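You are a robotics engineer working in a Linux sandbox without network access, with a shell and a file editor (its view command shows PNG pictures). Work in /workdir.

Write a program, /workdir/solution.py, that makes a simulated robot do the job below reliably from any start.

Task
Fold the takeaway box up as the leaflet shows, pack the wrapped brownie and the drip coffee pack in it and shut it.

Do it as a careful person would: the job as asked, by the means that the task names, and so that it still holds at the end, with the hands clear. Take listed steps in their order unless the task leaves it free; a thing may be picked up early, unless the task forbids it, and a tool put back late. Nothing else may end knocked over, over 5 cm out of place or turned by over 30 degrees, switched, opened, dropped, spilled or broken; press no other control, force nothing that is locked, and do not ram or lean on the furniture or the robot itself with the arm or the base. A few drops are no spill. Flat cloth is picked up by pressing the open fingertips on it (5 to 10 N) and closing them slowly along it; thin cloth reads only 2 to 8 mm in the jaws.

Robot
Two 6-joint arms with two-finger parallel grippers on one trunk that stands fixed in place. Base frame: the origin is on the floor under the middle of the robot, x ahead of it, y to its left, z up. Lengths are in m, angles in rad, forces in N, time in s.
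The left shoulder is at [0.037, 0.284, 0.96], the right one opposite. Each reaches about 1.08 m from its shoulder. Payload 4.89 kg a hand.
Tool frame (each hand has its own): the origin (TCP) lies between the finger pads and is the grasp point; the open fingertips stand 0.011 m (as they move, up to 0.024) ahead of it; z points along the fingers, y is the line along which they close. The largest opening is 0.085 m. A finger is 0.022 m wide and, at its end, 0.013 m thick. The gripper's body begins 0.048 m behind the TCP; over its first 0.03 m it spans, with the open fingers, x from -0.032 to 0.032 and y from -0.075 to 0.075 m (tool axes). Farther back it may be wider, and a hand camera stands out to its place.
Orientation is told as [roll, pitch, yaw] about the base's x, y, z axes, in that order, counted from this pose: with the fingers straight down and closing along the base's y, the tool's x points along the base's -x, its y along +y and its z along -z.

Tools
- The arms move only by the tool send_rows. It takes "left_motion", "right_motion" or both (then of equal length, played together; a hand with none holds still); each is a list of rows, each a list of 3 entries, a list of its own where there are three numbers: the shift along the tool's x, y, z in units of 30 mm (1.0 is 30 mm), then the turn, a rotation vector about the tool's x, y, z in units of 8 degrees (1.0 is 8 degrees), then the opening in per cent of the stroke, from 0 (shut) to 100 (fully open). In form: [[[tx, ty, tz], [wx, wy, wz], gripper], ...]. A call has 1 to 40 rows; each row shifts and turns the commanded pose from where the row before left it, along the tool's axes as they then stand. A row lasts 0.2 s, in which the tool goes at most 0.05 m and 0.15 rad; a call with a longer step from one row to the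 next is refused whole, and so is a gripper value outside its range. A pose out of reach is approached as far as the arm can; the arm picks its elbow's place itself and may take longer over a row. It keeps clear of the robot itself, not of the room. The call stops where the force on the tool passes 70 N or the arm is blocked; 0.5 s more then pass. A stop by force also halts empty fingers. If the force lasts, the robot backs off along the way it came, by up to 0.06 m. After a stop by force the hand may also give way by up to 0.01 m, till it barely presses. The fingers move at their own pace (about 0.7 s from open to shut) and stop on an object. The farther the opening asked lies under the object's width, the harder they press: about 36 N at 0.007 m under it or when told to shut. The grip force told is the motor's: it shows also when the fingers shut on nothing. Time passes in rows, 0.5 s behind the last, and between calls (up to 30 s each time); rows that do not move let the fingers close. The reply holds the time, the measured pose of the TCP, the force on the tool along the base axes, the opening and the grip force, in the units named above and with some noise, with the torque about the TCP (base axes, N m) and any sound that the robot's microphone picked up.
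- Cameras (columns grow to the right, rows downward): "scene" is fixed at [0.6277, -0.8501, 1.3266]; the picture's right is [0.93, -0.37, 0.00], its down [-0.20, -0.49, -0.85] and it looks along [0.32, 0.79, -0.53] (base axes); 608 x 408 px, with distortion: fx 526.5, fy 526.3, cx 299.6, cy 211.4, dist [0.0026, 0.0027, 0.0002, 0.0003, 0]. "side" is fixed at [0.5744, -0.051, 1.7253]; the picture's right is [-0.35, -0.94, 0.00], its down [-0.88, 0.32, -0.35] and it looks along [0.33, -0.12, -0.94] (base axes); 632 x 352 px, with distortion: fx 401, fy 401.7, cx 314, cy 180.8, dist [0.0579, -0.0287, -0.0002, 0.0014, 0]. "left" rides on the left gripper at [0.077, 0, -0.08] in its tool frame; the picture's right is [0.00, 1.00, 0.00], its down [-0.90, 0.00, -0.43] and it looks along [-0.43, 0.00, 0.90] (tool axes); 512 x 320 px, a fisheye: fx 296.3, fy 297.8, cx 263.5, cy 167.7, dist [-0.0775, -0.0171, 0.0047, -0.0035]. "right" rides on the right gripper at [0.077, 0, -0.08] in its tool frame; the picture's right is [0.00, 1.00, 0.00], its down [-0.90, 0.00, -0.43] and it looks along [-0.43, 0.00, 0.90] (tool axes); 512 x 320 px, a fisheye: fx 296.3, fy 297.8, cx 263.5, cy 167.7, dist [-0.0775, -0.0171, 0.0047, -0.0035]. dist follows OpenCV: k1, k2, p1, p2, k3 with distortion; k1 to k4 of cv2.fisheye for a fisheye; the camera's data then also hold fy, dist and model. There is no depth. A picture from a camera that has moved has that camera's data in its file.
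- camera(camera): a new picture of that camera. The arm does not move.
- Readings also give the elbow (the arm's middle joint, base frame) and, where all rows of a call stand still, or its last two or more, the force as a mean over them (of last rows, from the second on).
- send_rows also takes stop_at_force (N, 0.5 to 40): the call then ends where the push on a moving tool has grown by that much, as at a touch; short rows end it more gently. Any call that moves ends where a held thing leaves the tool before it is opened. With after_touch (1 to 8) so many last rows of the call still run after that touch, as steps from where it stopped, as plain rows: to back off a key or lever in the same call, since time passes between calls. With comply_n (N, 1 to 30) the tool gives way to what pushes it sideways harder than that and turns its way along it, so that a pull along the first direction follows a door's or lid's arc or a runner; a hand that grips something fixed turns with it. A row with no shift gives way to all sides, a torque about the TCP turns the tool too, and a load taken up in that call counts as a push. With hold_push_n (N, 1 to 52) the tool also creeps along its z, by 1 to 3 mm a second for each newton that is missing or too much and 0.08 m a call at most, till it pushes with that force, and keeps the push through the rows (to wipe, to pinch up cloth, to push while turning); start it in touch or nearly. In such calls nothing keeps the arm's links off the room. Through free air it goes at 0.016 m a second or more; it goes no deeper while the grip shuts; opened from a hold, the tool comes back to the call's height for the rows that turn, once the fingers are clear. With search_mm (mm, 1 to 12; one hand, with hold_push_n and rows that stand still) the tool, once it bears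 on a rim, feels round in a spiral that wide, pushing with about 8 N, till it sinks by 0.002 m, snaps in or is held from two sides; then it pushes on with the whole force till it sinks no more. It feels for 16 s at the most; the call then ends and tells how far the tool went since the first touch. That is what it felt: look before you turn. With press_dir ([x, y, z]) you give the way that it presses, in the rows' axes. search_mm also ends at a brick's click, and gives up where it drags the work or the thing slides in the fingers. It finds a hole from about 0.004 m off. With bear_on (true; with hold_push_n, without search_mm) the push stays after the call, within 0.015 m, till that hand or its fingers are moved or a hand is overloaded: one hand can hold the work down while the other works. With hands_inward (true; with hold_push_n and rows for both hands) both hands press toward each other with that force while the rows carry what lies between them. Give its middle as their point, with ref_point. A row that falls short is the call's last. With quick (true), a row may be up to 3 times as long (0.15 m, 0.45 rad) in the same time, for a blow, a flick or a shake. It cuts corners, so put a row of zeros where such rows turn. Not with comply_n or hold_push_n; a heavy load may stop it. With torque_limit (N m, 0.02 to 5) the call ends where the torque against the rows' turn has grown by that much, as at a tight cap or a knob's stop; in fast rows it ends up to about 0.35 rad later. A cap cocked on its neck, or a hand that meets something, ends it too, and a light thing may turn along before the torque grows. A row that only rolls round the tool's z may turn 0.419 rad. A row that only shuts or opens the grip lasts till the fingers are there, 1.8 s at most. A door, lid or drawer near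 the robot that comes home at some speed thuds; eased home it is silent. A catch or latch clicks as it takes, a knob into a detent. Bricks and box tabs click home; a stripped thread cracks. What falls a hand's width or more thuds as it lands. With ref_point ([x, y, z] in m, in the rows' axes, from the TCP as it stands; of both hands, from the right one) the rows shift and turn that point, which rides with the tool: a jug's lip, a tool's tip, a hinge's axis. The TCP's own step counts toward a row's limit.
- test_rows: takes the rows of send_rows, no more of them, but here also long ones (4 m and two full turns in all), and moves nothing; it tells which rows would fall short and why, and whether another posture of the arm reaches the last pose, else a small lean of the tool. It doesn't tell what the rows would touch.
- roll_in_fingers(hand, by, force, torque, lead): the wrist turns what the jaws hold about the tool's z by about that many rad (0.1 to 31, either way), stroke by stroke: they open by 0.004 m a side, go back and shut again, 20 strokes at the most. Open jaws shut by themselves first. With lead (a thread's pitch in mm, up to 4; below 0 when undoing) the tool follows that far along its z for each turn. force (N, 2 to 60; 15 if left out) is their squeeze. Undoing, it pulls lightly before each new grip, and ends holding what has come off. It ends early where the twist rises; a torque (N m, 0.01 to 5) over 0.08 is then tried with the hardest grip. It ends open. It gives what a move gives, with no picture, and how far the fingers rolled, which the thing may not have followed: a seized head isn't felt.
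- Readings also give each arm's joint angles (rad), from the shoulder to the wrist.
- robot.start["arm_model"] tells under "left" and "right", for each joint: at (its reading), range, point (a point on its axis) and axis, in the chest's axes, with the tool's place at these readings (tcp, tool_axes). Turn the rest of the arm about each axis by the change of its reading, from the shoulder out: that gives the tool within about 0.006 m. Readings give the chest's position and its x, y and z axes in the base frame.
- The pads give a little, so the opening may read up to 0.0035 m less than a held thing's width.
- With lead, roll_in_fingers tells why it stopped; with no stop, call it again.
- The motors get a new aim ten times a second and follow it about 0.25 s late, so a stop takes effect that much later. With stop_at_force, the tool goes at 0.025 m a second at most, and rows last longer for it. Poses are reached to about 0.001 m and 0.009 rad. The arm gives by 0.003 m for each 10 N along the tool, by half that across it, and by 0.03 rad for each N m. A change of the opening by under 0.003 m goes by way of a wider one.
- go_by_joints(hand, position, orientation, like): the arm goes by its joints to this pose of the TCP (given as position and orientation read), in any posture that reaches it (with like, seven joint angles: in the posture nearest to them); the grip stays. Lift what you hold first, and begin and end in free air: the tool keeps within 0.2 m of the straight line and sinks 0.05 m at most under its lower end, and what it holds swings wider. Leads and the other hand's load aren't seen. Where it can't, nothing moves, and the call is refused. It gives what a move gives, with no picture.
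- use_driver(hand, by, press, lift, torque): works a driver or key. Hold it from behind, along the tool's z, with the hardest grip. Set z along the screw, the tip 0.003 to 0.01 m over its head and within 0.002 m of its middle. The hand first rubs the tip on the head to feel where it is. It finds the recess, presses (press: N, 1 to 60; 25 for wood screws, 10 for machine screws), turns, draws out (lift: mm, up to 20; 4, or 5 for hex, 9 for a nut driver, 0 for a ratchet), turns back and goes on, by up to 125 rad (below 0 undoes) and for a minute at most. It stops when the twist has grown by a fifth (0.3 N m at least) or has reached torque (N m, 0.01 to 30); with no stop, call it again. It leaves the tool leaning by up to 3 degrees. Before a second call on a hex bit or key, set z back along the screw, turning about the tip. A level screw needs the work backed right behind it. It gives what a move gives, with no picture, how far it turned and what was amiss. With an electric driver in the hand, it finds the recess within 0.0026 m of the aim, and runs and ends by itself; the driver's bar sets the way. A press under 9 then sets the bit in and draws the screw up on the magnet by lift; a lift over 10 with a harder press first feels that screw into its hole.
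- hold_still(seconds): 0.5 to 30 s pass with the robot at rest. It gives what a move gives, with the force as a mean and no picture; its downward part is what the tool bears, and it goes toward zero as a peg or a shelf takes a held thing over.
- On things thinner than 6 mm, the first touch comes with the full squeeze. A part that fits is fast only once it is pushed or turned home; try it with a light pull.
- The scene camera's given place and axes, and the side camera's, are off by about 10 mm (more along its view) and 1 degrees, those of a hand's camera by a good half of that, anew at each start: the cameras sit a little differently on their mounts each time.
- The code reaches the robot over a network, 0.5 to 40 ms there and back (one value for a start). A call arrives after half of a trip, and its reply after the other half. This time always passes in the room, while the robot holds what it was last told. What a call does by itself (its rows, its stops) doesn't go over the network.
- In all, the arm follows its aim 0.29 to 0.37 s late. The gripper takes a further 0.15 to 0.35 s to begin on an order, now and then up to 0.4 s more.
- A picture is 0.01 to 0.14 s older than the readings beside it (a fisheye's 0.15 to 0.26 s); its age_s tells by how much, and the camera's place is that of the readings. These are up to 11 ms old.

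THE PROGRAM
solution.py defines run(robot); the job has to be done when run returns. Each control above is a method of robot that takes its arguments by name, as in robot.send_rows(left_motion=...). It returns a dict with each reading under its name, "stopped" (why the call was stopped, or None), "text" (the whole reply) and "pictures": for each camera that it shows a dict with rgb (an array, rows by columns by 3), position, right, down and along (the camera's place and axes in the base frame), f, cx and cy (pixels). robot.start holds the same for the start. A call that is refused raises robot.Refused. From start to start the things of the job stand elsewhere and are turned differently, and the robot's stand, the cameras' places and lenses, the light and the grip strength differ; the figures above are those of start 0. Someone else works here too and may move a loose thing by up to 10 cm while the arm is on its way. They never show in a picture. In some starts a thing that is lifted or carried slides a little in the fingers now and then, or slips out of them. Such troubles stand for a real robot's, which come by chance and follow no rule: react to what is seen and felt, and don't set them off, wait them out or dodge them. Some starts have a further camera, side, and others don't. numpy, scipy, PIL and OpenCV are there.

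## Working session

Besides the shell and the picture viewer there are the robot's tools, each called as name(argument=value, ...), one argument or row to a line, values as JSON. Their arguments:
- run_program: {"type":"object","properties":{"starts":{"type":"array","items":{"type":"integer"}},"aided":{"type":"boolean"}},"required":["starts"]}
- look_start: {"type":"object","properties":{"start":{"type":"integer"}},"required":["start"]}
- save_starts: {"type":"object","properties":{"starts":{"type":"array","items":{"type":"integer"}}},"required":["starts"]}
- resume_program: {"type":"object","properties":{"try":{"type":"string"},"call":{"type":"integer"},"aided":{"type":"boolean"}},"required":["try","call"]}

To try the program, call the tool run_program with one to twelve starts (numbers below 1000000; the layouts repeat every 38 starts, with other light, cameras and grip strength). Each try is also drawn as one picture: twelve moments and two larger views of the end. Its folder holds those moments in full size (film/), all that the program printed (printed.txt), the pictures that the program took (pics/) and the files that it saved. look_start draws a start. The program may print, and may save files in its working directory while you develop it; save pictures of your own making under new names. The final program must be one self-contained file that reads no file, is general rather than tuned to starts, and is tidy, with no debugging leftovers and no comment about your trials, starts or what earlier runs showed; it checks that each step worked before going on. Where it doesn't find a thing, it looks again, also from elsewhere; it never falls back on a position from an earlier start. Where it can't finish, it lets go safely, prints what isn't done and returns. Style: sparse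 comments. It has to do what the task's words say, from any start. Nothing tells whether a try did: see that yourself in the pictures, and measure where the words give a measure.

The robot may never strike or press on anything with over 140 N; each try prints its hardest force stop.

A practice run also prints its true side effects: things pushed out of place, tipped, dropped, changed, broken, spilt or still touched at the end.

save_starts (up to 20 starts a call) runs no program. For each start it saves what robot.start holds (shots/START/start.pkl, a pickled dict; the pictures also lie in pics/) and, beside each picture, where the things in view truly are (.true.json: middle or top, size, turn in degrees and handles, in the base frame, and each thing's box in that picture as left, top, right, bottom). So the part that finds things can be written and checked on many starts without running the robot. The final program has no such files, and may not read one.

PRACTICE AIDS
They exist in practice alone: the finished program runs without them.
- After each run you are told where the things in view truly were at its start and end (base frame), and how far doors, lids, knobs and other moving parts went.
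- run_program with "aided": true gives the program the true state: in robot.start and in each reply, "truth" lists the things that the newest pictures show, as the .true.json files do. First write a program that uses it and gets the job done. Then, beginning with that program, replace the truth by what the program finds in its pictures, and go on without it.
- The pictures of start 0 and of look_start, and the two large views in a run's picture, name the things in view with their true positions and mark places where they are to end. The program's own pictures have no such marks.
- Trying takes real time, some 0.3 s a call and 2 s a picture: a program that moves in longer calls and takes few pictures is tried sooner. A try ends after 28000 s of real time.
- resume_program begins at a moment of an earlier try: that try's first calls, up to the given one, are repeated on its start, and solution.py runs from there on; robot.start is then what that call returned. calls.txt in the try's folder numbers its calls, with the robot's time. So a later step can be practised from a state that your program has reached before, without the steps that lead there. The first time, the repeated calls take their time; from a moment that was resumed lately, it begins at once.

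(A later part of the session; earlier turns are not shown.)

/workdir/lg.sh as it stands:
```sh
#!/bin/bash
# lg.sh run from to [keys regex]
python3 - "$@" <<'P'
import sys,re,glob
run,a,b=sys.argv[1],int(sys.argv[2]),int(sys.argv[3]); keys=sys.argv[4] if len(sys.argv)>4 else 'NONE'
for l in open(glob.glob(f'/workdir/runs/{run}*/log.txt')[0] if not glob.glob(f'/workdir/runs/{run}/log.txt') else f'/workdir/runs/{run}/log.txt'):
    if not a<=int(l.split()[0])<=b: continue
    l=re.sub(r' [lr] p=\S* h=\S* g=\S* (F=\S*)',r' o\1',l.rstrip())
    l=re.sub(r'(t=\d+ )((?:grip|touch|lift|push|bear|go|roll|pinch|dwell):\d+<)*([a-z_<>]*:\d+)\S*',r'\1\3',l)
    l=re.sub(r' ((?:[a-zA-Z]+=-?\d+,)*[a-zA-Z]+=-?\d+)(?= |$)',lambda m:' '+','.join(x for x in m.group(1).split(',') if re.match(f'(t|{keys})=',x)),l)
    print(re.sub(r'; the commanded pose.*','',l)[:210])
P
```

```bash
cd /workdir; for r in 072_start0 072_start12; do echo "#### $r"; cut -c1-230 runs/$r/report.txt; done
```

```text
#### 072_start0
== 0 find the blank (call 0)
#12 spot coffee by survey: True [-1, 0, 0]
#12 spot brownie by survey: True [0, 0, 2]
#12 t=26 survey at 798,-142,0 err [-0.0, 0.3, -1.1, 0.2] cof[-1, 0, 0] bro[0, 0, 2] 
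table {'x': 663, 'y': -142, 'z': 747, 'yaw': 0} mounts [2.2, -8.0, -1.7, 0.1, -0.5, 0.4, 0.2, 2.5, 0.5, 0.7, -0.4, -0.7, 0.2, 0.2] ['coffee', 'brownie']
== 1 lift the lid (call 12)
#12 carry [[798, -142, 0], [745, -122, -8]]
#19 t=49 look 0.88 at 798,-141,0 err [-0.1, 0.9, -1.1, 0.2] cof[-1, 0, 0] bro[0, 0, 2] 
#32 t=69 look 0.68 at 744,-122,-8 err [-0.4, -0.0, -1.1, -0.1] cof[-1, 0, 0] bro[0, 0, 2] 
#40 t=83 look 0.71 at 744,-122,-8 err [-0.1, -0.2, -1.1, 0.0] cof[-1, 0, 0] bro[0, 0, 2] 
#57 t=110 look 0.68 at 743,-122,-8 err [-0.5, 0.8, 0.0, -0.2] cof[-1, 0, 0] bro[0, 0, 2] back=24/24 lid=35/36
== 2 raise the back wall (call 57)
#69 t=143 look 0.65 at 744,-122,-8 err [-0.2, -0.3, 0.0, -0.2] cof[-1, 0, 0] bro[0, 0, 2] back=81/80 lid=-43/-42 eBL=-36/-43 eBR=-43/-43
== 3 raise the front wall (call 69)
#78 t=157 look 0.56 at 743,-122,-8 err [-0.2, 0.0, 0.0, -0.3] cof[-1, 0, 0] bro[0, 0, 2] back=81/80 lid=-43/-43 eBL=-36/-43 eBR=-43/-43
#100 t=197 look 0.78 at 745,-123,-7 err [-0.4, 0.4, 0.1, 0.0] cof[-1, 0, 0] bro[0, 1, 2] front=97/94 back=81/80 lid=-43/-43 eFL=-39/-40 eBL=-36/-43 eFR=-39/-39 eBR=-43/?
== 4 fold the left ears (call 100)
#104 t=202 look 0.75 at 741,-122,-8 err [-0.8, -0.3, 0.1, 0.3] cof[-1, 0, 0] bro[0, -1, 1] front=97/? back=81/? lid=-43/? eFL=-39/-40 eBL=-36/-43 eFR=-39/-39 eBR=-43/-43
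#113 t=216 look 0.75 at 741,-122,-8 err [-0.6, -0.0, 0.1, 0.2] cof[-1, 0, 0] bro[0, -1, 1] front=97/94 back=81/80 lid=-43/-43 eFL=-39/-40 eBL=-36/? eFR=-39/-39 eBR=-43/-43
#133 t=265 look 0.77 at 741,-122,-8 err [-0.9, 0.2, -0.2, 0.2] cof[-1, 0, 0] bro[0, 0, 1] front=80/84 back=81/81 lid=-43/-43 eFL=90/92 eBL=90/? eFR=-39/-39 eBR=-43/-43
== 5 fold the right ears (call 133)
#137 t=270 look 0.81 at 740,-122,-8 err [-1.1, -0.2, -0.2, 0.4] cof[-1, 0, 0] bro[0, 0, 1] front=80/? back=81/? lid=-43/? eFL=90/92 eBL=90/89 eFR=-39/-39 eBR=-43/-43
#144 t=282 look 0.80 at 740,-122,-8 err [-0.7, -0.3, -0.2, 0.3] cof[-1, 0, 0] bro[0, 0, 1] front=80/84 back=81/81 lid=-43/-43 eFL=90/92 eBL=90/89 eFR=-39/-39 eBR=-43/?
#164 t=331 look 0.84 at 740,-122,-8 err [-0.8, -0.1, -0.2, 0.4] cof[-1, 0, 0] bro[0, 0, 1] front=85/84 back=81/81 lid=-43/-43 eFL=90/92 eBL=90/89 eFR=90/92 eBR=90/?
== 6 square the walls (call 164)
#172 t=349 look 0.82 at 740,-122,-8 err [-1.1, -0.5, -0.2, 0.4] cof[-1, 0, 0] bro[0, 0, 1] front=91/93 back=93/92 lid=-43/-42 eFL=90/92 eBL=90/89 eFR=90/92 eBR=90/?
== 7 raise the right side (call 172)
#190 t=386 look 0.84 at 740,-122,-8 err [-1.1, -0.1, -0.2, 0.3] cof[-1, 0, 0] bro[0, 0, 1] front=91/93 back=93/92 lid=-43/-42 eFL=90/92 eBL=90/89 eFR=90/? eBR=90/? oR=50/? tR=3/1 iR=19/20
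== 8 lock the right side (call 190)
#211 t=425 look 0.84 at 740,-122,-8 err [-1.3, 0.6, -0.2, 0.1] cof[-1, 0, 0] bro[0, 0, 1] front=91/91 back=93/91 lid=-43/-42 eFL=90/92 eBL=90/89 eFR=90/? eBR=90/? oR=89/? tR=85/80 iR=95/99
== 9 raise the left side (call 211)
#215 t=430 look 0.79 at 738,-121,-8 err [-0.4, -0.3, -0.2, -0.2] cof[-1, 0, 0] bro[0, 0, 2] front=91/? back=93/? lid=-43/? eFL=90/92 eBL=90/89 eFR=90/89 eBR=90/89 oR=89/90 tR=85/80 iR=95/99
#222 t=442 look 0.80 at 739,-120,-9 err [-0.5, -0.2, -0.2, -0.5] cof[-1, 0, 0] bro[0, 0, 2] front=91/91 back=93/91 lid=-43/-43 eFL=90/92 eBL=90/89 eFR=90/89 eBR=90/89 oR=89/90 tR=85/81 iR=95/100
#241 t=479 look 0.81 at 739,-121,-8 err [-0.8, -0.8, -0.2, -0.3] cof[-1, 0, 0] bro[0, -1, 1] front=91/91 back=93/91 lid=-43/-43 eFL=90/? eBL=90/? oL=50/? tL=2/1 iL=17/17 eFR=90/89 eBR=90/89 oR=89/90 tR=85/81 iR=95/99
== 10 lock the left side (call 241)
#265 t=522 look 0.82 at 740,-120,-8 err [-1.1, -0.1, -0.2, -0.2] cof[-1, 0, 0] bro[0, 0, 2] front=91/91 back=93/91 lid=-43/-43 eFL=90/? eBL=90/? oL=89/? tL=85/82 iL=95/97 eFR=90/89 eBR=90/89 oR=89/90 tR=85/82 iR=95/99
== 11 fold the flap (call 265)
#265 carry [[740, -120, -8], [757, -122, 16]]
#271 t=533 look 0.79 at 756,-120,16 err [-1.0, -0.2, -0.2, 0.0] cof[-1, 0, 0] bro[0, 0, 2] front=91/91 back=93/91 lid=-43/-43 eFL=90/? eBL=90/? oL=89/? tL=85/82 iL=95/? eFR=90/89 eBR=90/89 oR=89/90 tR=85/82 iR=95/99
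#281 t=560 look 0.77 at 757,-120,16 err [-0.4, -0.2, -0.2, 0.3] cof[-1, 0, 0] bro[0, -1, 2] front=91/91 back=93/91 lid=-42/-48 flap=24/? eFL=90/? eBL=90/? oL=89/? tL=85/82 iL=95/? eFR=90/89 eBR=90/89 oR=89/90 tR=85/82 iR=95/99
While trying to fold the flap: a fold does not stand as it should
   withdraw at call 281 ['confirm:793']
#290 t=571 look 0.81 at 757,-120,16 err [-0.3, -0.0, -0.2, 0.4] cof[0, -1, 0] bro[0, -1, 2] front=91/91 back=93/91 lid=-45/-48 flap=24/54 eFL=90/89 eBL=90/89 oL=89/90 tL=85/82 iL=95/97 eFR=90/89 eBR=90/? oR=89/? tR=85/82 iR=95/?
#297 t=583 look 0.78 at 756,-120,17 err [-0.8, 0.5, -0.2, -0.3] cof[0, -1, 0] bro[0, -1, 2] front=91/91 back=93/91 lid=-45/-48 flap=24/? eFL=90/? eBL=90/? oL=89/? tL=85/82 iL=95/? eFR=90/89 eBR=90/89 oR=89/90 tR=85/82 iR=95/98
#307 t=610 look 0.75 at 757,-120,17 err [-0.4, 0.4, -0.2, -0.1] cof[-1, -1, 0] bro[0, -1, 2] front=91/91 back=93/91 lid=-49/-52 flap=36/? eFL=90/? eBL=90/? oL=89/? tL=85/82 iL=95/? eFR=90/89 eBR=90/89 oR=89/90 tR=85/83 iR=95/98
== 12 fold the left wing (call 307)
#323 t=656 look 0.84 at 757,-119,17 err [0.3, 0.5, -0.2, -0.3] cof[-1, -1, 0] bro[0, -1, 2] front=91/91 back=93/90 lid=-53/-53 flap=36/? eFL=90/? eBL=90/? oL=89/? tL=85/82 iL=95/? wL=94/92 eFR=90/89 eBR=90/89 oR=89/90 tR=85/83 iR=
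== 13 fold the right wing (call 323)
#323 carry [[757, -119, 17], [745, -122, -8]]
#329 t=667 look 0.82 at 745,-122,-8 err [-0.4, -0.3, -0.2, 0.4] cof[-1, -1, 0] bro[1, -1, 2] front=91/91 back=93/90 lid=-53/-52 flap=36/? eFL=90/? eBL=90/? oL=89/? tL=85/82 iL=95/97 wL=94/92 eFR=90/89 eBR=90/89 oR=89/90 tR=85/83 i
#334 t=674 look 0.87 at 745,-123,-8 err [-1.4, 0.1, -0.2, -0.4] cof[-1, -1, 0] bro[1, -1, 2] front=91/? back=93/? lid=-53/? flap=36/? eFL=90/89 eBL=90/89 oL=89/90 tL=85/82 iL=95/97 wL=94/92 eFR=90/89 eBR=90/89 oR=89/90 tR=85/83 iR
#341 t=686 look 0.84 at 745,-124,-8 err [-1.5, 0.3, -0.2, -0.5] cof[-1, -1, 0] bro[1, -1, 2] front=91/91 back=93/90 lid=-53/-52 flap=36/? eFL=90/90 eBL=90/90 oL=89/90 tL=85/82 iL=95/98 wL=94/92 eFR=90/? eBR=90/? oR=89/? tR=85/83 i
#357 t=733 look 0.90 at 746,-124,-8 err [-0.5, 0.4, -0.2, -0.2] cof[-1, -1, 0] bro[1, 0, 2] front=91/91 back=93/91 lid=-51/-52 flap=36/? eFL=90/89 eBL=90/89 oL=89/90 tL=85/83 iL=95/98 wL=94/92 eFR=90/? eBR=90/? oR=89/? tR=85/83 iR
== 14 set the tray ready (call 357)
#363 t=742 look 0.88 at 745,-124,-8 err [-0.7, 0.2, -0.2, -0.0] cof[-1, -1, 0] bro[1, 0, 2] front=91/91 back=93/91 lid=-51/-52 flap=36/59 eFL=90/89 eBL=90/89 oL=89/90 tL=85/83 iL=95/96 wL=94/92 eFR=90/? eBR=90/? oR=89/? tR=85/83 i
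== 15 pack the coffee (call 364)
#366 spot coffee by seek: True [0, -2, 0]
#370 spot coffee by pick: True [0, -1, 0]
#384 t=778 look 0.93 at 746,-123,-8 err [-0.2, 0.6, -0.2, -0.4] bro[1, 0, 2] front=91/91 back=93/91 lid=-51/-52 flap=36/59 eFL=90/89 eBL=90/? oL=89/? tL=85/83 iL=95/? wL=94/? eFR=90/89 eBR=90/89 oR=89/90 tR=85/83 iR=95/96 wR=94/94
== 16 pack the brownie (call 385)
#387 spot brownie by seek: True [1, 1, 0]
#391 spot brownie by pick: True [2, 1, 0]
#405 t=813 look 0.87 at 745,-124,-8 err [-0.6, 0.2, -0.2, 0.1]  front=91/91 back=93/91 lid=-51/-52 flap=36/59 eFL=90/89 eBL=90/89 oL=89/90 tL=85/83 iL=95/96 wL=94/92 eFR=90/? eBR=90/? oR=89/? tR=85/83 iR=95/? wR=94/94
== 17 swing the lid over (call 406)
#413 t=827 look 0.91 at 746,-123,-8 err [-0.3, 1.1, -0.2, -0.4]  front=91/91 back=93/91 lid=-51/-52 flap=36/59 eFL=90/90 eBL=90/90 oL=89/90 tL=85/83 iL=95/96 wL=94/92 eFR=90/? eBR=90/? oR=89/? tR=85/83 iR=95/? wR=94/94
#419 t=848 look 0.95 at 745,-125,-9 err [-1.1, 0.3, -0.2, 0.3]  front=91/91 back=91/91 lid=42/41 flap=59/59 eFL=90/90 eBL=90/90 oL=89/90 tL=85/83 iL=95/96 wL=94/92 eFR=90/? eBR=90/? oR=89/? tR=85/83 iR=95/? wR=94/94
== 18 tuck the flap in (call 419)
#434 t=883 look 0.95 at 744,-123,-8 err [-1.1, 0.2, -0.2, -0.6]  front=91/90 back=90/90 lid=91/92 flap=84/87 eFL=90/89 eBL=90/89 oL=89/90 tL=85/83 iL=95/96 wL=93/92 eFR=90/? eBR=90/? oR=89/? tR=85/83 iR=95/? wR=93/94
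== 19 square the box (call 434)
#441 t=892 look 0.95 at 744,-123,-8 err [-1.0, -0.4, -0.2, 0.4]  front=91/90 back=90/90 lid=91/92 flap=84/87 eFL=90/90 eBL=90/90 oL=89/90 tL=85/83 iL=95/96 wL=93/92 eFR=90/? eBR=90/? oR=89/? tR=85/83 iR=95/? wR=93/94
#454 t=914 look 0.95 at 742,-124,-8 err [-0.8, 0.2, -0.2, -0.2]  front=91/89 back=91/91 lid=89/91 flap=86/89 eFL=90/90 eBL=90/? oL=89/? tL=85/83 iL=95/? wL=93/? eFR=90/89 eBR=90/89 oR=89/90 tR=85/83 iR=95/96 wR=93/94
real 1760 sim 914.1
#### 072_start12
== 0 find the blank (call 0)
#12 spot coffee by survey: True [-3, 0, -1]
#12 spot brownie by survey: True [1, 1, -2]
#12 t=27 survey at 742,-38,0 err [-0.3, -0.1, 0.5, -0.7] cof[-3, 0, -1] bro[1, 1, -2] 
table {'x': 612, 'y': -38, 'z': 749, 'yaw': 0} mounts [-2.2, 0.2, 4.0, -0.3, -0.1, 0.1, 0.0, 1.6, -3.1, -3.2, 0.2, -0.2, -1.0, -0.0] ['coffee', 'brownie']
== 1 lift the lid (call 12)
#12 shove (1, 'brownie')
#16 spot brownie by seek: True [0, 0, -1]
#24 spot brownie by seek: True [1, -1, 0]
#24 carry [[742, -38, 0], [694, -78, -2]]
#31 t=68 look 0.87 at 741,-38,0 err [-0.9, -0.1, 0.5, -0.6] cof[-3, 0, -1] bro[1, -1, 0] 
#44 t=90 look 0.72 at 694,-79,-2 err [-1.0, 0.5, 0.5, 0.1] cof[-3, 0, -1] bro[1, -1, 0] 
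#51 t=103 look 0.75 at 694,-80,-2 err [-0.9, 0.4, 0.5, 0.2] cof[-3, 0, -1] bro[1, -1, 0] 
#69 t=133 look 0.72 at 693,-80,-2 err [-1.4, 0.1, -0.1, -0.2] cof[-2, 0, -1] bro[1, -1, 0] back=24/25 lid=36/36
== 2 raise the back wall (call 69)
#81 t=167 look 0.67 at 694,-80,-2 err [-0.4, -0.1, -0.1, -0.2] cof[-3, 0, -1] bro[1, -1, 0] back=80/80 lid=-43/-43 eBL=-36/-44 eBR=-43/-44
== 3 raise the front wall (call 81)
#90 t=181 look 0.59 at 691,-79,-2 err [-0.6, -0.2, -0.1, 0.0] cof[-3, 0, -1] bro[1, -1, 0] back=80/80 lid=-43/-43 eBL=-36/-44 eBR=-43/-44
#93 t=187 look 0.61 at 689,-78,-2 err [-1.0, -0.1, -0.1, 0.2] cof[-3, 0, -1] bro[1, -1, 0] back=80/80 lid=-43/-44 eBL=-36/-44 eBR=-43/?
#101 t=199 look 0.58 at 689,-78,-2 err [-0.8, 0.8, -0.1, 0.2] cof[-3, 0, -1] bro[1, -1, 0] back=80/80 lid=-43/-44 eBL=-36/-44 eBR=-43/-44
#123 t=240 look 0.82 at 691,-79,-1 err [-1.8, 0.2, -0.0, 0.3] cof[-3, 0, -1] bro[1, -1, 0] front=94/94 back=80/80 lid=-43/-44 eFL=-37/-40 eBL=-36/-44 eFR=0/-38 eBR=-43/?
== 4 fold the left ears (call 123)
#127 t=245 look 0.78 at 688,-77,-2 err [0.2, -0.0, -0.0, -0.6] cof[-3, 0, -1] bro[1, -1, 0] front=94/? back=80/? lid=-43/? eFL=-37/-40 eBL=-36/-44 eFR=0/-38 eBR=-43/-44
#134 t=258 look 0.73 at 688,-77,-2 err [0.1, 0.1, -0.0, -0.6] cof[-3, 0, -1] bro[1, -1, 0] front=94/94 back=80/80 lid=-43/-44 eFL=-37/-40 eBL=-36/? eFR=0/-38 eBR=-43/-44
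#154 t=308 look 0.75 at 688,-77,-2 err [-0.7, 0.9, 0.2, -0.6] cof[-3, 0, -1] bro[1, -1, 0] front=86/84 back=80/81 lid=-43/-44 eFL=90/91 eBL=89/90 eFR=0/-38 eBR=-43/-44
== 5 fold the right ears (call 154)
#158 t=314 look 0.78 at 687,-77,-1 err [-0.8, 0.6, 0.2, -0.3] cof[-3, 0, -1] bro[1, -1, 0] front=86/? back=80/? lid=-43/? eFL=90/91 eBL=89/90 eFR=0/-38 eBR=-43/-44
#165 t=327 look 0.79 at 687,-77,-1 err [-1.1, 0.5, 0.2, -0.3] cof[-3, 0, -1] bro[1, -1, 0] front=86/84 back=80/81 lid=-43/-44 eFL=90/91 eBL=89/90 eFR=0/-38 eBR=-43/?
#185 t=377 look 0.84 at 687,-78,-1 err [-1.5, 0.4, 0.2, -0.2] cof[-3, 0, -1] bro[1, -1, 0] front=86/84 back=80/82 lid=-43/-44 eFL=90/91 eBL=89/90 eFR=90/93 eBR=89/?
== 6 square the walls (call 185)
#193 t=397 look 0.81 at 687,-78,-1 err [-1.3, 0.3, 0.2, -0.2] cof[-3, 0, -1] bro[1, -1, 0] front=91/93 back=93/93 lid=-43/-42 eFL=90/91 eBL=89/90 eFR=90/93 eBR=89/?
== 7 raise the right side (call 193)
#212 t=436 look 0.83 at 687,-78,-1 err [-1.9, 0.2, 0.2, -0.2] cof[-3, 0, -1] bro[1, -1, 0] front=91/93 back=93/92 lid=-43/-43 eFL=90/91 eBL=89/90 eFR=90/? eBR=89/? oR=44/? iR=25/26
== 8 lock the right side (call 212)
#233 t=478 look 0.83 at 687,-79,-1 err [-2.0, -0.6, 0.2, -0.5] cof[-3, 0, -1] bro[1, -1, 0] front=91/91 back=93/91 lid=-43/-43 eFL=90/90 eBL=89/90 eFR=90/? eBR=89/? oR=89/? tR=85/82 iR=95/?
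== 9 raise the left side (call 233)
#237 t=484 look 0.82 at 687,-78,-1 err [-0.3, 0.3, 0.2, -0.4] cof[-3, 0, -1] bro[1, -1, 0] front=91/? back=93/? lid=-43/? eFL=90/90 eBL=89/90 eFR=90/89 eBR=89/89 oR=89/90 tR=85/82 iR=95/98
#244 t=496 look 0.82 at 688,-75,-2 err [-0.3, 1.0, 0.2, -1.1] cof[-3, 0, -1] bro[1, -1, 0] front=91/91 back=93/91 lid=-43/-43 eFL=90/90 eBL=89/90 eFR=90/89 eBR=89/89 oR=89/90 tR=85/82 iR=95/98
#263 t=535 look 0.82 at 688,-76,-2 err [-0.5, 0.0, 0.2, -0.9] cof[-3, 0, -1] bro[0, -1, 0] front=91/91 back=93/91 lid=-43/-43 eFL=90/? eBL=89/? oL=49/? tL=2/1 iL=19/18 eFR=90/89 eBR=89/89 oR=89/90 tR=85/82 iR=95/98
== 10 lock the left side (call 263)
#284 t=577 look 0.82 at 688,-74,-1 err [-0.6, 1.0, 0.2, -0.4] cof[-3, 0, -1] bro[0, -1, 0] front=91/91 back=93/91 lid=-43/-43 eFL=90/? eBL=89/? oL=89/? tL=85/80 iL=95/99 eFR=90/89 eBR=89/89 oR=89/90 tR=85/82 iR=95/98
== 11 fold the flap (call 284)
#294 t=605 look 0.81 at 688,-74,-1 err [-0.6, 0.9, 0.2, -0.4] cof[-3, 0, -1] bro[1, -1, 0] front=91/91 back=93/91 lid=-42/-50 flap=45/? eFL=90/? eBL=89/? oL=89/? tL=85/80 iL=95/99 eFR=90/89 eBR=89/89 oR=89/90 tR=85/83 iR=95/98
== 12 fold the left wing (call 294)
#310 t=653 look 0.88 at 689,-75,-2 err [-0.3, 0.2, 0.2, -0.6] cof[-3, 0, -1] bro[1, -1, 0] front=91/91 back=93/90 lid=-54/-52 flap=45/? eFL=90/? eBL=89/? oL=89/? tL=85/80 iL=95/99 wL=94/94 eFR=90/89 eBR=89/89 oR=89/90 tR=85/83 iR=
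== 13 fold the right wing (call 310)
#315 t=660 look 0.87 at 688,-75,-2 err [-1.5, 0.1, 0.2, -1.1] cof[-3, 0, -1] bro[1, -1, 0] front=91/? back=93/? lid=-54/? flap=45/? eFL=90/89 eBL=89/89 oL=89/90 tL=85/80 iL=95/99 wL=94/94 eFR=90/89 eBR=89/89 oR=89/90 tR=85/83 iR=9
#322 t=672 look 0.82 at 687,-74,-3 err [-1.1, 0.3, 0.2, -0.5] cof[-3, 0, -1] bro[1, -1, 0] front=91/91 back=93/90 lid=-54/-52 flap=45/? eFL=90/89 eBL=89/89 oL=89/90 tL=85/81 iL=95/99 wL=94/93 eFR=90/? eBR=89/? oR=89/? tR=85/83 iR=
#338 t=720 look 0.89 at 688,-74,-2 err [-1.2, 0.1, 0.2, -0.4] cof[-3, 0, -1] bro[0, -1, 0] front=91/91 back=93/90 lid=-54/-53 flap=45/? eFL=90/89 eBL=89/89 oL=89/90 tL=85/82 iL=95/98 wL=94/93 eFR=90/? eBR=89/? oR=89/? tR=85/83 iR=
== 14 set the tray ready (call 338)
#344 t=730 look 0.91 at 689,-73,-2 err [-0.5, 0.9, 0.2, -0.2] cof[-3, 0, -1] bro[0, -1, 0] front=91/91 back=93/90 lid=-54/-53 flap=45/56 eFL=90/89 eBL=89/89 oL=89/90 tL=85/82 iL=95/97 wL=94/93 eFR=90/89 eBR=89/? oR=89/? tR=85/83 i
== 15 pack the coffee (call 345)
#347 spot coffee by seek: True [-1, -1, 0]
#351 spot coffee by pick: True [0, 0, 0]
While trying to pack the coffee: the pack slipped out of the fingers
   withdraw at call 355 ['<lambda>:1441', 'pack:1236', 'arrive:415', 'go:412', 'move:399']
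#362 t=756 look 0.92 at 688,-73,-3 err [-1.3, 0.8, 0.2, -0.7] bro[0, -1, 0] front=91/91 back=93/90 lid=-54/-53 flap=45/56 eFL=90/89 eBL=89/? oL=89/? tL=85/82 iL=95/? wL=94/? eFR=90/89 eBR=89/89 oR=89/90 tR=85/83 iR=95/96 wR=94/96
#367 spot coffee by seek: False 
#369 spot coffee by seek: False 
#372 spot coffee by seek: True [-1, -1, 0]
#376 spot coffee by pick: True [-1, 0, 0]
While trying to pack the coffee: the box was not recognised
   withdraw at call 394 ['<lambda>:1441', 'pack:1246', 'look:1574', 'look:787']
While trying to pack the coffee: the box was not recognised
   withdraw at call 403 ['look:1574', 'look:787']
While trying to pack the coffee: the box was not recognised
   withdraw at call 412 ['look:1574', 'look:787']
FAILED at call 415 Failed('gave up') []
real 1576 sim 837.2
```

```bash
cd /workdir; for r in 072_start8 072_start1 072_start16; do echo "#### $r"; cut -c1-200 runs/$r/report.txt; done
```

```text
#### 072_start8
== 0 find the blank (call 0)
#12 spot coffee by survey: True [-3, 1, 0]
#12 spot brownie by survey: True [2, 0, 0]
#12 t=27 survey at 833,3,-131 err [-0.0, 0.9, 1.8, -0.1] cof[-3, 1, 0] bro[2, 0, 0] 
table {'x': 613, 'y': 3, 'z': 750, 'yaw': 0} mounts [-8.6, 4.0, -0.6, -0.4, 0.1, -0.2, 0.1, 7.1, 1.3, 2.7, 0.0, 0.6, -0.3, -0.1] ['coffee', 'brownie']
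== 1 lift the lid (call 12)
#12 shove (-1, 'coffee')
#16 spot coffee by seek: True [-1, 0, -1]
#24 spot coffee by seek: True [-1, 0, 0]
#24 carry [[833, 3, -131], [731, -57, -14]]
#31 t=80 look 0.85 at 834,4,-131 err [-1.5, 1.6, 1.8, 0.1] cof[-1, 0, -1] bro[2, 0, 0] 
While trying to lift the lid: the end of the side was missed
   withdraw at call 36 ['prepare:1377', 'station:1370', 'g:1612', 'carry:1349', 'take_tab:1324', 'pinch:847']
#44 t=101 look 0.77 at 833,4,-132 err [0.2, -0.4, 1.8, -0.6] cof[-1, 0, -1] bro[2, 0, 0] 
#44 carry [[833, 4, -132], [731, -57, -14]]
#51 t=114 look 0.77 at 837,3,-131 err [-1.4, 3.7, 1.8, -0.5] cof[-1, 0, -1] bro[2, 0, 0] 
While trying to lift the lid: the end of the side was missed
   withdraw at call 56 ['prepare:1377', 'station:1370', 'g:1612', 'carry:1349', 'take_tab:1324', 'pinch:847']
#65 t=136 look 0.77 at 834,5,-132 err [-0.1, 0.3, 1.8, -0.3] cof[-1, 0, -1] bro[2, 0, 0] 
#65 carry [[834, 5, -132], [731, -57, -14]]
#72 t=149 look 0.85 at 836,5,-132 err [-1.9, 1.5, 1.8, -0.0] cof[-1, 0, -1] bro[2, 0, 0] 
While trying to lift the lid: the box was not recognised
   withdraw at call 89 ['prepare:1377', 'station:1370', 'g:1612', 'carry:1359', 'look:1574', 'look:787']
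While trying to lift the lid: the box was not recognised
   withdraw at call 100 ['look:1574', 'look:787']
FAILED at call 103 Failed('gave up') []
real 353 sim 208.1
#### 072_start1
== 0 find the blank (call 0)
#12 spot coffee by survey: True [0, 1, 0]
#12 spot brownie by survey: True [-1, -1, 1]
#12 t=27 survey at 630,-205,45 err [0.3, -0.8, 0.7, 0.4] cof[0, 1, 0] bro[-1, -1, 1] 
table {'x': 535, 'y': -304, 'z': 749, 'yaw': 46} mounts [-3.8, -1.3, 7.6, 0.2, 0.2, 0.4, -0.1, 1.2, -5.4, 3.3, -0.3, -0.2, 0.3, 0.1] ['coffee', 'brownie']
== 1 lift the lid (call 12)
#12 shove (-1, 'coffee')
#16 spot coffee by seek: True [1, 0, 0]
#24 spot coffee by seek: True [1, 0, 1]
#24 shove (1, 'brownie')
#28 spot brownie by seek: True [-1, 1, 0]
#36 spot brownie by seek: True [0, 0, 0]
#36 carry [[630, -205, 45], [611, -197, -4]]
#43 t=93 look 0.85 at 630,-207,45 err [-0.8, -1.6, 0.7, 0.2] cof[1, 0, 1] bro[0, 0, 0] 
#56 t=118 look 0.73 at 611,-196,-4 err [0.7, -0.7, 0.7, 0.2] cof[-1, 1, 1] bro[0, 0, 0] 
#63 t=132 look 0.67 at 611,-194,-4 err [1.4, 1.3, 0.7, 0.3] cof[-1, 1, 1] bro[-1, 0, 0] 
#81 t=160 look 0.52 at 610,-194,-4 err [0.5, 0.7, 0.0, 0.1] cof[-1, 1, 1] bro[0, 0, 0] back=21/21 lid=41/41
== 2 raise the back wall (call 81)
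#93 t=196 look 0.48 at 611,-196,-5 err [1.4, 0.9, 0.0, 0.5] cof[-1, 1, 1] bro[0, 0, 0] back=80/80 lid=-41/-44 eBL=-35/-45 eBR=-45/-44
== 3 raise the front wall (call 93)
#103 t=212 look 0.56 at 610,-196,-4 err [0.4, 0.5, 0.0, 0.7] cof[-1, 1, 1] bro[0, 0, 0] back=80/80 lid=-41/-44 eBL=-35/-45 eBR=-45/-44
#124 t=250 look 0.56 at 612,-196,-4 err [0.8, 0.2, 0.1, 0.1] cof[-2, 1, 1] bro[0, 0, 0] front=8/3 back=80/80 lid=-41/-44 eFL=-4/0 eBL=-35/-45 eFR=1/? eBR=-45/-44
While trying to raise the front wall: a fold does not stand as it should
   withdraw at call 124 ['confirm:793']
#132 t=262 look 0.59 at 609,-195,-4 err [0.9, 0.5, 0.1, -0.1] cof[-1, 1, 1] bro[0, -4, 1] back=80/80 lid=-41/-44 eBL=-35/? eFR=4/0 eBR=-45/-44
#140 t=275 look 0.57 at 610,-195,-4 err [0.7, -0.2, 0.1, 0.9] cof[-2, 1, 1] bro[-1, -4, 1] back=80/80 lid=-41/-44 eBL=-35/-44 eFR=4/? eBR=-45/-44
#161 t=313 look 0.68 at 613,-197,-3 err [0.5, 0.2, 0.0, 0.2] cof[-2, 1, 1] bro[-1, -4, 1] front=94/95 back=80/80 lid=-41/-44 eFL=-38/-42 eBL=-35/-44 eFR=-38/-38 eBR=-45/?
== 4 fold the left ears (call 161)
#161 carry [[613, -197, -3], [660, -261, 56]]
#166 t=322 look 0.71 at 608,-197,-3 err [-0.7, -0.8, 0.0, -0.3] cof[-2, 1, 1] bro[-1, -4, 1] front=94/95 back=80/80 lid=-41/-44 eFL=-38/-42 eBL=-35/-44 eFR=-38/? eBR=-45/-44
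#172 t=333 look 0.72 at 608,-197,-3 err [-0.5, -0.6, 0.0, -0.2] cof[-2, 1, 1] bro[-1, -4, 1] front=94/95 back=80/? lid=-41/-44 eFL=-38/-42 eBL=-35/? eFR=-38/-38 eBR=-45/-44
While trying to fold the left ears: the board was not felt
   withdraw at call 175 ['prepare:1377', 'station:1370', 'g:1612', 'carry:1349', 'take_tab:1321']
#182 t=347 look 0.75 at 609,-196,-3 err [-0.2, -0.5, 0.0, -0.2] cof[-2, 1, 1] bro[-1, -4, 1] front=94/95 back=80/80 lid=-41/-44 eFL=-42/-42 eBL=-46/-44 eFR=-38/? eBR=-45/-44
#182 carry [[609, -196, -3], [660, -261, 56]]
#189 t=359 look 0.72 at 608,-197,-3 err [-0.5, -0.8, 0.0, -0.2] cof[-2, 1, 1] bro[-1, -4, 1] front=94/95 back=80/? lid=-41/-44 eFL=-42/-42 eBL=-46/? eFR=-38/-38 eBR=-45/-44
While trying to fold the left ears: the board was not felt
   withdraw at call 192 ['prepare:1377', 'station:1370', 'g:1612', 'carry:1349', 'take_tab:1321']
#199 t=373 look 0.73 at 609,-197,-3 err [-0.3, -0.6, 0.0, -0.2] cof[-2, 1, 1] bro[-1, -4, 1] front=97/95 back=80/80 lid=-41/-44 eFL=-43/-42 eBL=-47/-44 eFR=-38/? eBR=-45/-44
#199 carry [[609, -197, -3], [660, -261, 56]]
#206 t=386 look 0.74 at 609,-197,-3 err [0.5, -0.9, 0.0, -0.3] cof[-2, 1, 1] bro[-1, -4, 1] front=97/95 back=80/? lid=-41/-44 eFL=-43/-42 eBL=-47/? eFR=-38/-38 eBR=-45/-44
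While trying to fold the left ears: the board was not felt
   withdraw at call 209 ['prepare:1377', 'station:1370', 'g:1612', 'carry:1349', 'take_tab:1321']
#216 t=400 look 0.72 at 609,-197,-3 err [-0.1, -0.5, 0.0, -0.3] cof[-2, 1, 1] bro[-1, -4, 1] front=94/95 back=80/80 lid=-41/-44 eFL=-43/-42 eBL=-46/-44 eFR=-38/? eBR=-45/-44
#216 carry [[609, -197, -3], [660, -261, 56]]
#223 t=412 look 0.74 at 608,-196,-3 err [-0.7, -0.5, 0.0, -0.3] cof[-2, 1, 1] bro[-1, -4, 1] front=94/95 back=80/? lid=-41/-44 eFL=-43/-42 eBL=-46/? eFR=-38/-38 eBR=-45/-44
While trying to fold the left ears: the board was not felt
   withdraw at call 226 ['prepare:1377', 'station:1370', 'g:1612', 'carry:1349', 'take_tab:1321']
FAILED at call 231 Failed('gave up') []
real 760 sim 423.5
#### 072_start16
== 0 find the blank (call 0)
#12 spot coffee by survey: True [0, 1, 1]
#12 spot brownie by survey: True [0, 1, 1]
#12 t=27 survey at 800,10,0 err [0.4, 0.0, 2.1, 0.2] cof[0, 1, 1] bro[0, 1, 1] 
table {'x': 665, 'y': 10, 'z': 750, 'yaw': 0} mounts [5.2, 3.2, 1.9, 0.7, -0.2, -0.4, -0.2, 3.5, 9.5, 3.1, -0.1, 0.3, 0.2, -0.3] ['coffee', 'brownie']
== 1 lift the lid (call 12)
#12 carry [[800, 10, 0], [759, 10, -14]]
#19 t=49 look 0.86 at 801,10,0 err [0.7, 0.1, 2.1, 0.2] cof[0, 1, 1] bro[0, 1, 0] 
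#32 t=69 look 0.74 at 759,10,-14 err [0.1, 0.0, 2.1, 0.2] cof[0, 1, 1] bro[0, 1, 0] 
#39 t=82 look 0.71 at 760,10,-14 err [0.3, -0.2, 2.1, 0.3] cof[0, 1, 1] bro[0, 1, 0] 
#56 t=108 look 0.62 at 759,10,-14 err [-0.3, 0.2, 0.0, 0.0] cof[0, 1, 1] bro[0, 1, 0] back=23/23 lid=38/38
== 2 raise the back wall (call 56)
#68 t=143 look 0.65 at 759,10,-13 err [0.5, -0.5, 0.0, 0.6] cof[0, 1, 1] bro[0, 1, 0] back=82/77 lid=-44/-37 eBL=-34/-28 eBR=-27/-28
== 3 raise the front wall (call 68)
#79 t=158 look 0.66 at 759,11,-14 err [0.1, 0.4, 0.0, 0.3] cof[0, 1, 1] bro[0, 1, 0] back=82/77 lid=-44/-38 eBL=-34/-28 eBR=-27/-28
#101 t=197 look 0.81 at 761,12,-13 err [-0.4, 0.5, -0.1, 0.4] cof[0, 1, 1] bro[0, 1, 0] front=101/94 back=82/77 lid=-44/-38 eFL=-41/-39 eBL=-34/-28 eFR=-38/-37 eBR=-27/?
== 4 fold the left ears (call 101)
#105 t=202 look 0.76 at 757,12,-13 err [0.1, 0.2, -0.1, -0.3] cof[0, 1, 1] bro[0, 1, 0] front=101/? back=82/? lid=-44/? eFL=-41/-39 eBL=-34/-28 eFR=-38/-37 eBR=-27/-28
#112 t=214 look 0.71 at 757,13,-13 err [0.0, 0.8, -0.1, -0.3] cof[0, 1, 1] bro[0, 1, 0] front=101/94 back=82/77 lid=-44/-38 eFL=-41/-39 eBL=-34/? eFR=-38/-37 eBR=-27/-28
#132 t=263 look 0.75 at 754,6,-12 err [-0.4, -0.3, 0.0, -0.0] cof[0, 1, 1] bro[0, 1, 0] front=81/92 back=82/78 lid=-44/-38 eFL=90/? eBL=89/85 eFR=-38/-37 eBR=-27/-28
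== 5 fold the right ears (call 132)
#136 t=268 look 0.82 at 753,6,-12 err [-0.4, -0.0, 0.0, 0.2] cof[0, 1, 1] bro[0, 1, 0] front=81/? back=82/? lid=-44/? eFL=90/56 eBL=89/85 eFR=-38/-37 eBR=-27/-28
#143 t=280 look 0.81 at 753,5,-12 err [-0.1, -0.7, 0.0, 0.2] cof[0, 1, 1] bro[0, 1, 0] front=81/92 back=82/78 lid=-44/-38 eFL=90/56 eBL=89/85 eFR=-38/-37 eBR=-27/?
#163 t=328 look 0.82 at 752,5,-12 err [-0.7, -1.2, 0.2, 0.3] cof[0, 1, 1] bro[0, 1, 0] front=83/83 back=82/78 lid=-44/-38 eFL=90/56 eBL=89/85 eFR=90/90 eBR=89/?
== 6 square the walls (call 163)
#171 t=347 look 0.81 at 753,6,-12 err [-0.1, -0.5, 0.2, 0.4] cof[0, 1, 1] bro[0, 1, 0] front=90/93 back=90/88 lid=-44/-37 eFL=90/56 eBL=89/85 eFR=90/90 eBR=89/?
== 7 raise the right side (call 171)
#190 t=384 look 0.85 at 752,5,-12 err [-0.3, -1.6, 0.2, 0.2] cof[0, 1, 1] bro[0, 1, 0] front=90/93 back=90/88 lid=-44/-37 eFL=90/56 eBL=89/85 eFR=90/? eBR=89/? oR=49/? tR=1/1 iR=20/20
== 8 lock the right side (call 190)
#211 t=423 look 0.84 at 752,5,-12 err [-0.5, -0.9, 0.2, -0.2] cof[0, 1, 1] bro[0, 1, 0] front=90/91 back=90/88 lid=-44/-37 eFL=90/56 eBL=89/85 eFR=90/? eBR=89/? oR=88/? tR=85/81 iR=95/?
== 9 raise the left side (call 211)
#215 t=428 look 0.79 at 750,8,-12 err [-0.7, 0.4, 0.2, 0.2] cof[0, 1, 1] bro[0, 1, 0] front=90/? back=90/? lid=-44/? eFL=90/56 eBL=89/85 eFR=90/89 eBR=89/89 oR=88/90 tR=85/81 iR=95/98
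#222 t=440 look 0.76 at 751,9,-12 err [-0.4, 1.1, 0.2, -0.0] cof[0, 1, 1] bro[0, 1, 0] front=90/91 back=90/88 lid=-44/-37 eFL=90/56 eBL=89/85 eFR=90/89 eBR=89/89 oR=88/90 tR=85/82 iR=95/98
#242 t=478 look 0.75 at 752,8,-12 err [-0.2, -0.2, 0.2, -0.1] cof[0, 1, 1] bro[0, 1, 0] front=90/90 back=90/88 lid=-44/-37 eFL=90/56 eBL=89/85 iL=17/? eFR=90/89 eBR=89/89 oR=88/90 tR=85/82 iR=95/98
While trying to raise the left side: a fold does not stand as it should
   withdraw at call 242 ['confirm:793']
#251 t=490 look 0.77 at 752,8,-12 err [-0.2, 0.5, 0.2, 0.0] cof[0, 1, 1] bro[0, 1, 0] front=90/90 back=90/88 lid=-44/-37 eFL=90/56 eBL=89/85 tL=0/4 iL=17/12 eFR=90/? eBR=89/? oR=88/? tR=85/82 iR=95/?
#258 t=501 look 0.74 at 752,9,-12 err [0.0, 0.8, 0.2, -0.2] cof[0, 1, 1] bro[0, 1, 0] front=90/90 back=90/88 lid=-44/-37 eFL=90/56 eBL=89/85 iL=17/? eFR=90/89 eBR=89/89 oR=88/90 tR=85/83 iR=95/98
#317 t=573 look 0.76 at 753,9,-12 err [-0.3, 0.6, 0.2, -0.2] cof[0, 1, 1] bro[-1, 1, 0] front=90/89 back=90/88 lid=-44/-37 eFL=90/56 eBL=89/85 iL=20/? eFR=90/89 eBR=89/89 oR=88/90 tR=85/84 iR=95/97
While trying to raise the left side: a fold does not stand as it should
   withdraw at call 317 ['confirm:793']
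#326 t=585 look 0.76 at 753,9,-12 err [0.3, 0.6, 0.2, 0.0] cof[0, 0, 1] bro[-1, 1, 0] front=90/89 back=90/88 lid=-44/-37 eFL=90/56 eBL=89/85 tL=0/7 iL=22/12 eFR=90/? eBR=89/? oR=88/? tR=85/84 iR=95/?
#333 t=597 look 0.76 at 753,9,-12 err [-0.9, -0.0, 0.2, -0.4] cof[0, 0, 1] bro[-1, 1, 0] front=90/89 back=90/88 lid=-44/-38 eFL=90/56 eBL=89/85 iL=22/? eFR=90/89 eBR=89/89 oR=88/90 tR=85/84 iR=95/96
#368 t=647 look 0.75 at 754,9,-12 err [-0.4, -0.1, 0.2, -0.5] cof[0, 0, 1] bro[-1, 0, 0] front=90/89 back=90/88 lid=-44/-38 eFL=90/56 eBL=89/85 tL=5/? iL=18/? eFR=90/90 eBR=89/90 oR=88/90 tR=85/84 iR=
While trying to raise the left side: a fold does not stand as it should
   withdraw at call 368 ['confirm:793']
#377 t=659 look 0.79 at 754,9,-12 err [0.0, 0.1, 0.2, -0.2] cof[-1, 0, 1] bro[-1, 0, 0] front=90/89 back=90/88 lid=-44/-38 eFL=90/56 eBL=89/85 tL=0/9 iL=24/13 eFR=90/? eBR=89/? oR=88/? tR=85/84 iR=95/
#384 t=670 look 0.77 at 754,9,-12 err [-0.2, -0.0, 0.2, -0.4] cof[-1, 0, 1] bro[-1, 0, 0] front=90/89 back=90/88 lid=-44/-38 eFL=90/56 eBL=89/85 iL=24/? eFR=90/89 eBR=89/89 oR=88/90 tR=85/85 iR=95/96
#433 t=733 look 0.77 at 754,9,-12 err [-0.6, -0.4, 0.2, -0.5] cof[-1, 0, 1] bro[-1, 0, 0] front=90/89 back=90/87 lid=-44/-38 eFL=90/56 eBL=89/85 tL=5/? iL=19/? eFR=90/89 eBR=89/89 oR=88/90 tR=85/85 iR
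While trying to raise the left side: a fold does not stand as it should
   withdraw at call 433 ['confirm:793']
FAILED at call 440 Failed('gave up') []
real 1433 sim 743.2
```

```bash
cd /workdir; ./lg.sh 072_start1 103 124 'front' ; echo; ./lg.sh 072_start1 140 161 'front'; echo; ./lg.sh 072_start0 113 132 'front|eFL|eBL'
```

```text
104 t=214 raise_front:953 oF=[-1,3,41] r* p=[-123,-141,144] h=119.9 g=0.1/20 F=[0,-1,0] 
105 t=216 lift_edge:898 oF=[-1,1,41] r* p=[-124,-49,60] h=36.0 g=0.1/20 F=[0,-1,0] 
106 t=217 lift_edge:900 oF=[-2,1,41] r* p=[-123,-50,31] h=7.0 g=0.1/20 F=[-1,-1,0] 
107 t=218 lift_edge:900 oF=[-1,1,41] r* p=[-122,-50,30] h=6.3 g=0.1/20 F=[0,0,0] 
108 t=219 lift_edge:901 oF=[-1,1,40] r* p=[-119,-50,24] h=-0.2 g=0.1/14 F=[-2,0,3] 
109 t=220 lift_edge:904 oF=[-2,0,40] r* p=[-113,-51,24] h=-0.2 g=0.1/14 F=[-8,-4,8] 
110 t=221 lift_edge:904 oF=[-1,1,40] r* p=[-113,-51,24] h=-0.3 g=0.1/14 F=[-12,-4,8] 
111 t=222 lift_edge:907 oF=[-1,1,41] r* p=[-113,-51,24] h=-0.0 g=0.1/14 F=[-9,-3,0] 
112 t=223 lift_edge:907 oF=[0,1,40] r* p=[-112,-51,28] h=4.4 g=0.1/14 F=[-10,-4,-1] front=5
113 t=224 lift_edge:907 oF=[0,1,41] r* p=[-111,-52,33] h=8.9 g=0.1/14 F=[-9,-5,-1] front=9
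114 t=224 lift_edge:907 oF=[1,1,40] r* p=[-109,-51,38] h=13.7 g=0.1/14 F=[-11,-5,-1] front=14
115 t=226 lift_edge:911 oF=[1,1,42] r* p=[-98,-50,59] h=35.0 g=0.1/20 F=[0,-1,1] front=3
116 t=227 raise_front:956 oF=[2,2,40] r* p=[-126,-48,30] h=3.3 g=0.1/19 F=[1,0,0] front=3
117 t=230 raise_front:957 oF=[2,2,40] r* p=[-108,-51,39] h=13.8 g=0.1/20 F=[1,0,1] front=3
118 t=234 raise_front:960 oF=[2,2,40] r* p=[-14,-58,49] h=22.3 g=0.1/20 F=[0,0,-1] front=3
119 t=235 raise_front:961 oF=[2,1,40] r* p=[-9,-57,35] h=7.8 g=0.1/20 F=[0,0,0] front=3
120 t=244 raise_front:962 oF=[1,2,39] oF=[1,0,-1] front=3
121 t=246 raise_front:963 oF=[2,1,40] r* p=[-86,-52,58] h=32.8 g=0.1/19 F=[0,0,0] front=3
122 t=247 raise_front:964 oF=[1,1,41] r* p=[-108,-121,97] h=71.6 g=0.1/19 F=[-1,0,0] front=3
123 t=250 look:776 oF=[1,1,40] r* p=[-28,-150,194] h=158.0 g=85.2/0 F=[1,0,0] front=3

141 t=277 raise_front:953 oF=[-2,3,41] r* p=[-121,-138,143] h=119.3 g=0.3/19 F=[0,1,0] front=3
142 t=279 lift_edge:898 oF=[-2,2,42] r* p=[-122,-52,62] h=38.1 g=0.3/19 F=[0,1,0] front=3
143 t=280 lift_edge:900 oF=[-1,1,42] r* p=[-123,-51,29] h=5.2 g=0.3/19 F=[-1,0,0] front=3
144 t=281 lift_edge:900 oF=[-2,2,41] r* p=[-122,-50,29] h=5.5 g=0.3/20 F=[0,1,0] front=3
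145 t=282 lift_edge:901 oF=[-2,2,42] r* p=[-119,-50,24] h=-0.2 g=0.3/14 F=[0,0,2] front=3
146 t=283 lift_edge:904 oF=[-1,3,40] r* p=[-114,-49,24] h=-0.3 g=0.3/14 F=[-4,1,6] front=3
147 t=284 lift_edge:904 oF=[0,3,41] r* p=[-112,-50,24] h=-0.2 g=0.3/14 F=[-11,-1,4] front=3
148 t=285 lift_edge:907 oF=[0,1,40] r* p=[-112,-50,24] h=0.3 g=0.3/14 F=[-7,-1,0] front=4
149 t=286 lift_edge:907 oF=[1,2,40] r* p=[-111,-51,29] h=5.0 g=0.3/14 F=[-7,2,0] front=8
150 t=286 lift_edge:907 oF=[1,1,40] r* p=[-110,-51,33] h=9.4 g=0.3/15 F=[-8,-1,0] front=13
151 t=287 lift_edge:907 oF=[0,2,40] r* p=[-108,-51,38] h=14.2 g=0.3/14 F=[-10,-4,0] front=18
152 t=289 lift_edge:911 oF=[1,1,41] r* p=[-99,-51,57] h=33.2 g=0.3/14 F=[-6,-2,0] front=39
153 t=290 raise_front:956 oF=[1,2,41] r* p=[-127,-50,29] h=2.4 g=0.3/20 F=[1,0,-1] front=15
154 t=293 raise_front:957 oF=[2,2,40] r* p=[-109,-51,39] h=14.1 g=0.3/14 F=[-2,0,-2] front=36
155 t=296 raise_front:960 oF=[3,1,40] r* p=[-19,-58,51] h=24.3 g=0.3/19 F=[-10,1,8] front=144
156 t=298 raise_front:961 oF=[4,1,40] r* p=[-11,-57,40] h=12.8 g=0.3/19 F=[-14,1,14] front=160
157 t=306 raise_front:962 oF=[4,1,40] oF=[-11,1,15] front=160
158 t=309 raise_front:963 oF=[3,1,40] r* p=[-86,-52,58] h=32.3 g=0.3/20 F=[0,0,0] front=95
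159 t=310 raise_front:964 oF=[4,1,39] r* p=[-105,-120,96] h=70.9 g=0.3/19 F=[0,0,0] front=95
160 t=313 look:776 oF=[3,0,40] r* p=[-28,-148,192] h=156.4 g=85.2/0 F=[0,-1,0] front=95

114 t=219 fold_ear:974 l* p=[-95,155,37] h=14.8 g=0.1/29 F=[-1,0,0] oF=[2,0,34] eFL=-40,front=94
115 t=220 fold_ear:975 l* p=[-97,118,32] h=9.1 g=0.1/29 F=[0,0,1] oF=[3,0,34] eFL=-40,front=94
116 t=222 fold_ear:977 l* p=[-62,134,29] h=5.8 g=0.1/29 F=[0,0,0] oF=[2,0,33] eFL=-5,front=94
117 t=224 fold_ear:977 l* p=[-27,127,36] h=12.9 g=0.1/29 F=[-2,1,0] oF=[1,0,33] eFL=56,front=94,eBL=-43
118 t=226 fold_ear:977 l* p=[-17,110,42] h=17.4 g=0.1/29 F=[0,1,-1] oF=[1,0,34] eFL=87,eBL=-43,front=93
119 t=227 fold_ear:977 l* p=[-14,103,44] h=20.0 g=0.1/29 F=[1,1,0] oF=[0,1,34] eFL=104,eBL=-43,front=93
120 t=228 fold_ear:977 l* p=[-19,78,39] h=13.4 g=0.1/29 F=[1,0,0] oF=[1,0,34] eFL=155,front=87,eBL=-43
121 t=237 fold_ear:978 oF=[0,0,0] oF=[2,0,34] eFL=155,front=86,eBL=-43
122 t=240 fold_ear:979 l* p=[-20,173,69] h=45.5 g=0.1/29 F=[0,1,0] oF=[1,0,33] front=84,eFL=92
123 t=242 fold_ear:974 l* p=[98,153,40] h=17.9 g=0.1/28 F=[0,0,0] oF=[1,1,34] eBL=-43,front=84
124 t=243 fold_ear:975 l* p=[96,118,32] h=9.5 g=0.1/28 F=[-1,0,0] oF=[0,1,35] eBL=-43,front=84
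125 t=245 fold_ear:977 l* p=[60,134,28] h=5.4 g=0.1/29 F=[0,0,0] oF=[2,0,34] eBL=5,front=84,eFL=92
126 t=247 fold_ear:977 l* p=[25,126,36] h=12.9 g=0.1/29 F=[0,1,-1] oF=[0,1,33] eBL=62,eFL=92,front=84
127 t=248 fold_ear:977 l* p=[18,111,42] h=17.5 g=0.1/29 F=[0,1,0] oF=[-1,-1,34] eBL=86,eFL=92,front=84
128 t=250 fold_ear:977 l* p=[13,103,44] h=19.5 g=0.1/29 F=[1,2,0] oF=[0,-1,34] eBL=103,eFL=92,front=84
129 t=251 fold_ear:977 l* p=[18,78,37] h=11.8 g=0.1/28 F=[-1,0,0] oF=[0,-1,35] eBL=151,eFL=92,front=84
130 t=260 fold_ear:978 oF=[-1,1,1] oF=[0,0,35] eBL=150,eFL=92,front=84
131 t=263 fold_ear:979 l* p=[19,174,69] h=45.1 g=0.1/30 F=[0,0,-1] oF=[0,0,34] front=84,eBL=89
132 t=265 look:776 l* p=[-26,148,193] h=157.1 g=84.8/0 F=[0,0,0] oF=[0,0,34] front=84,eFL=92
```

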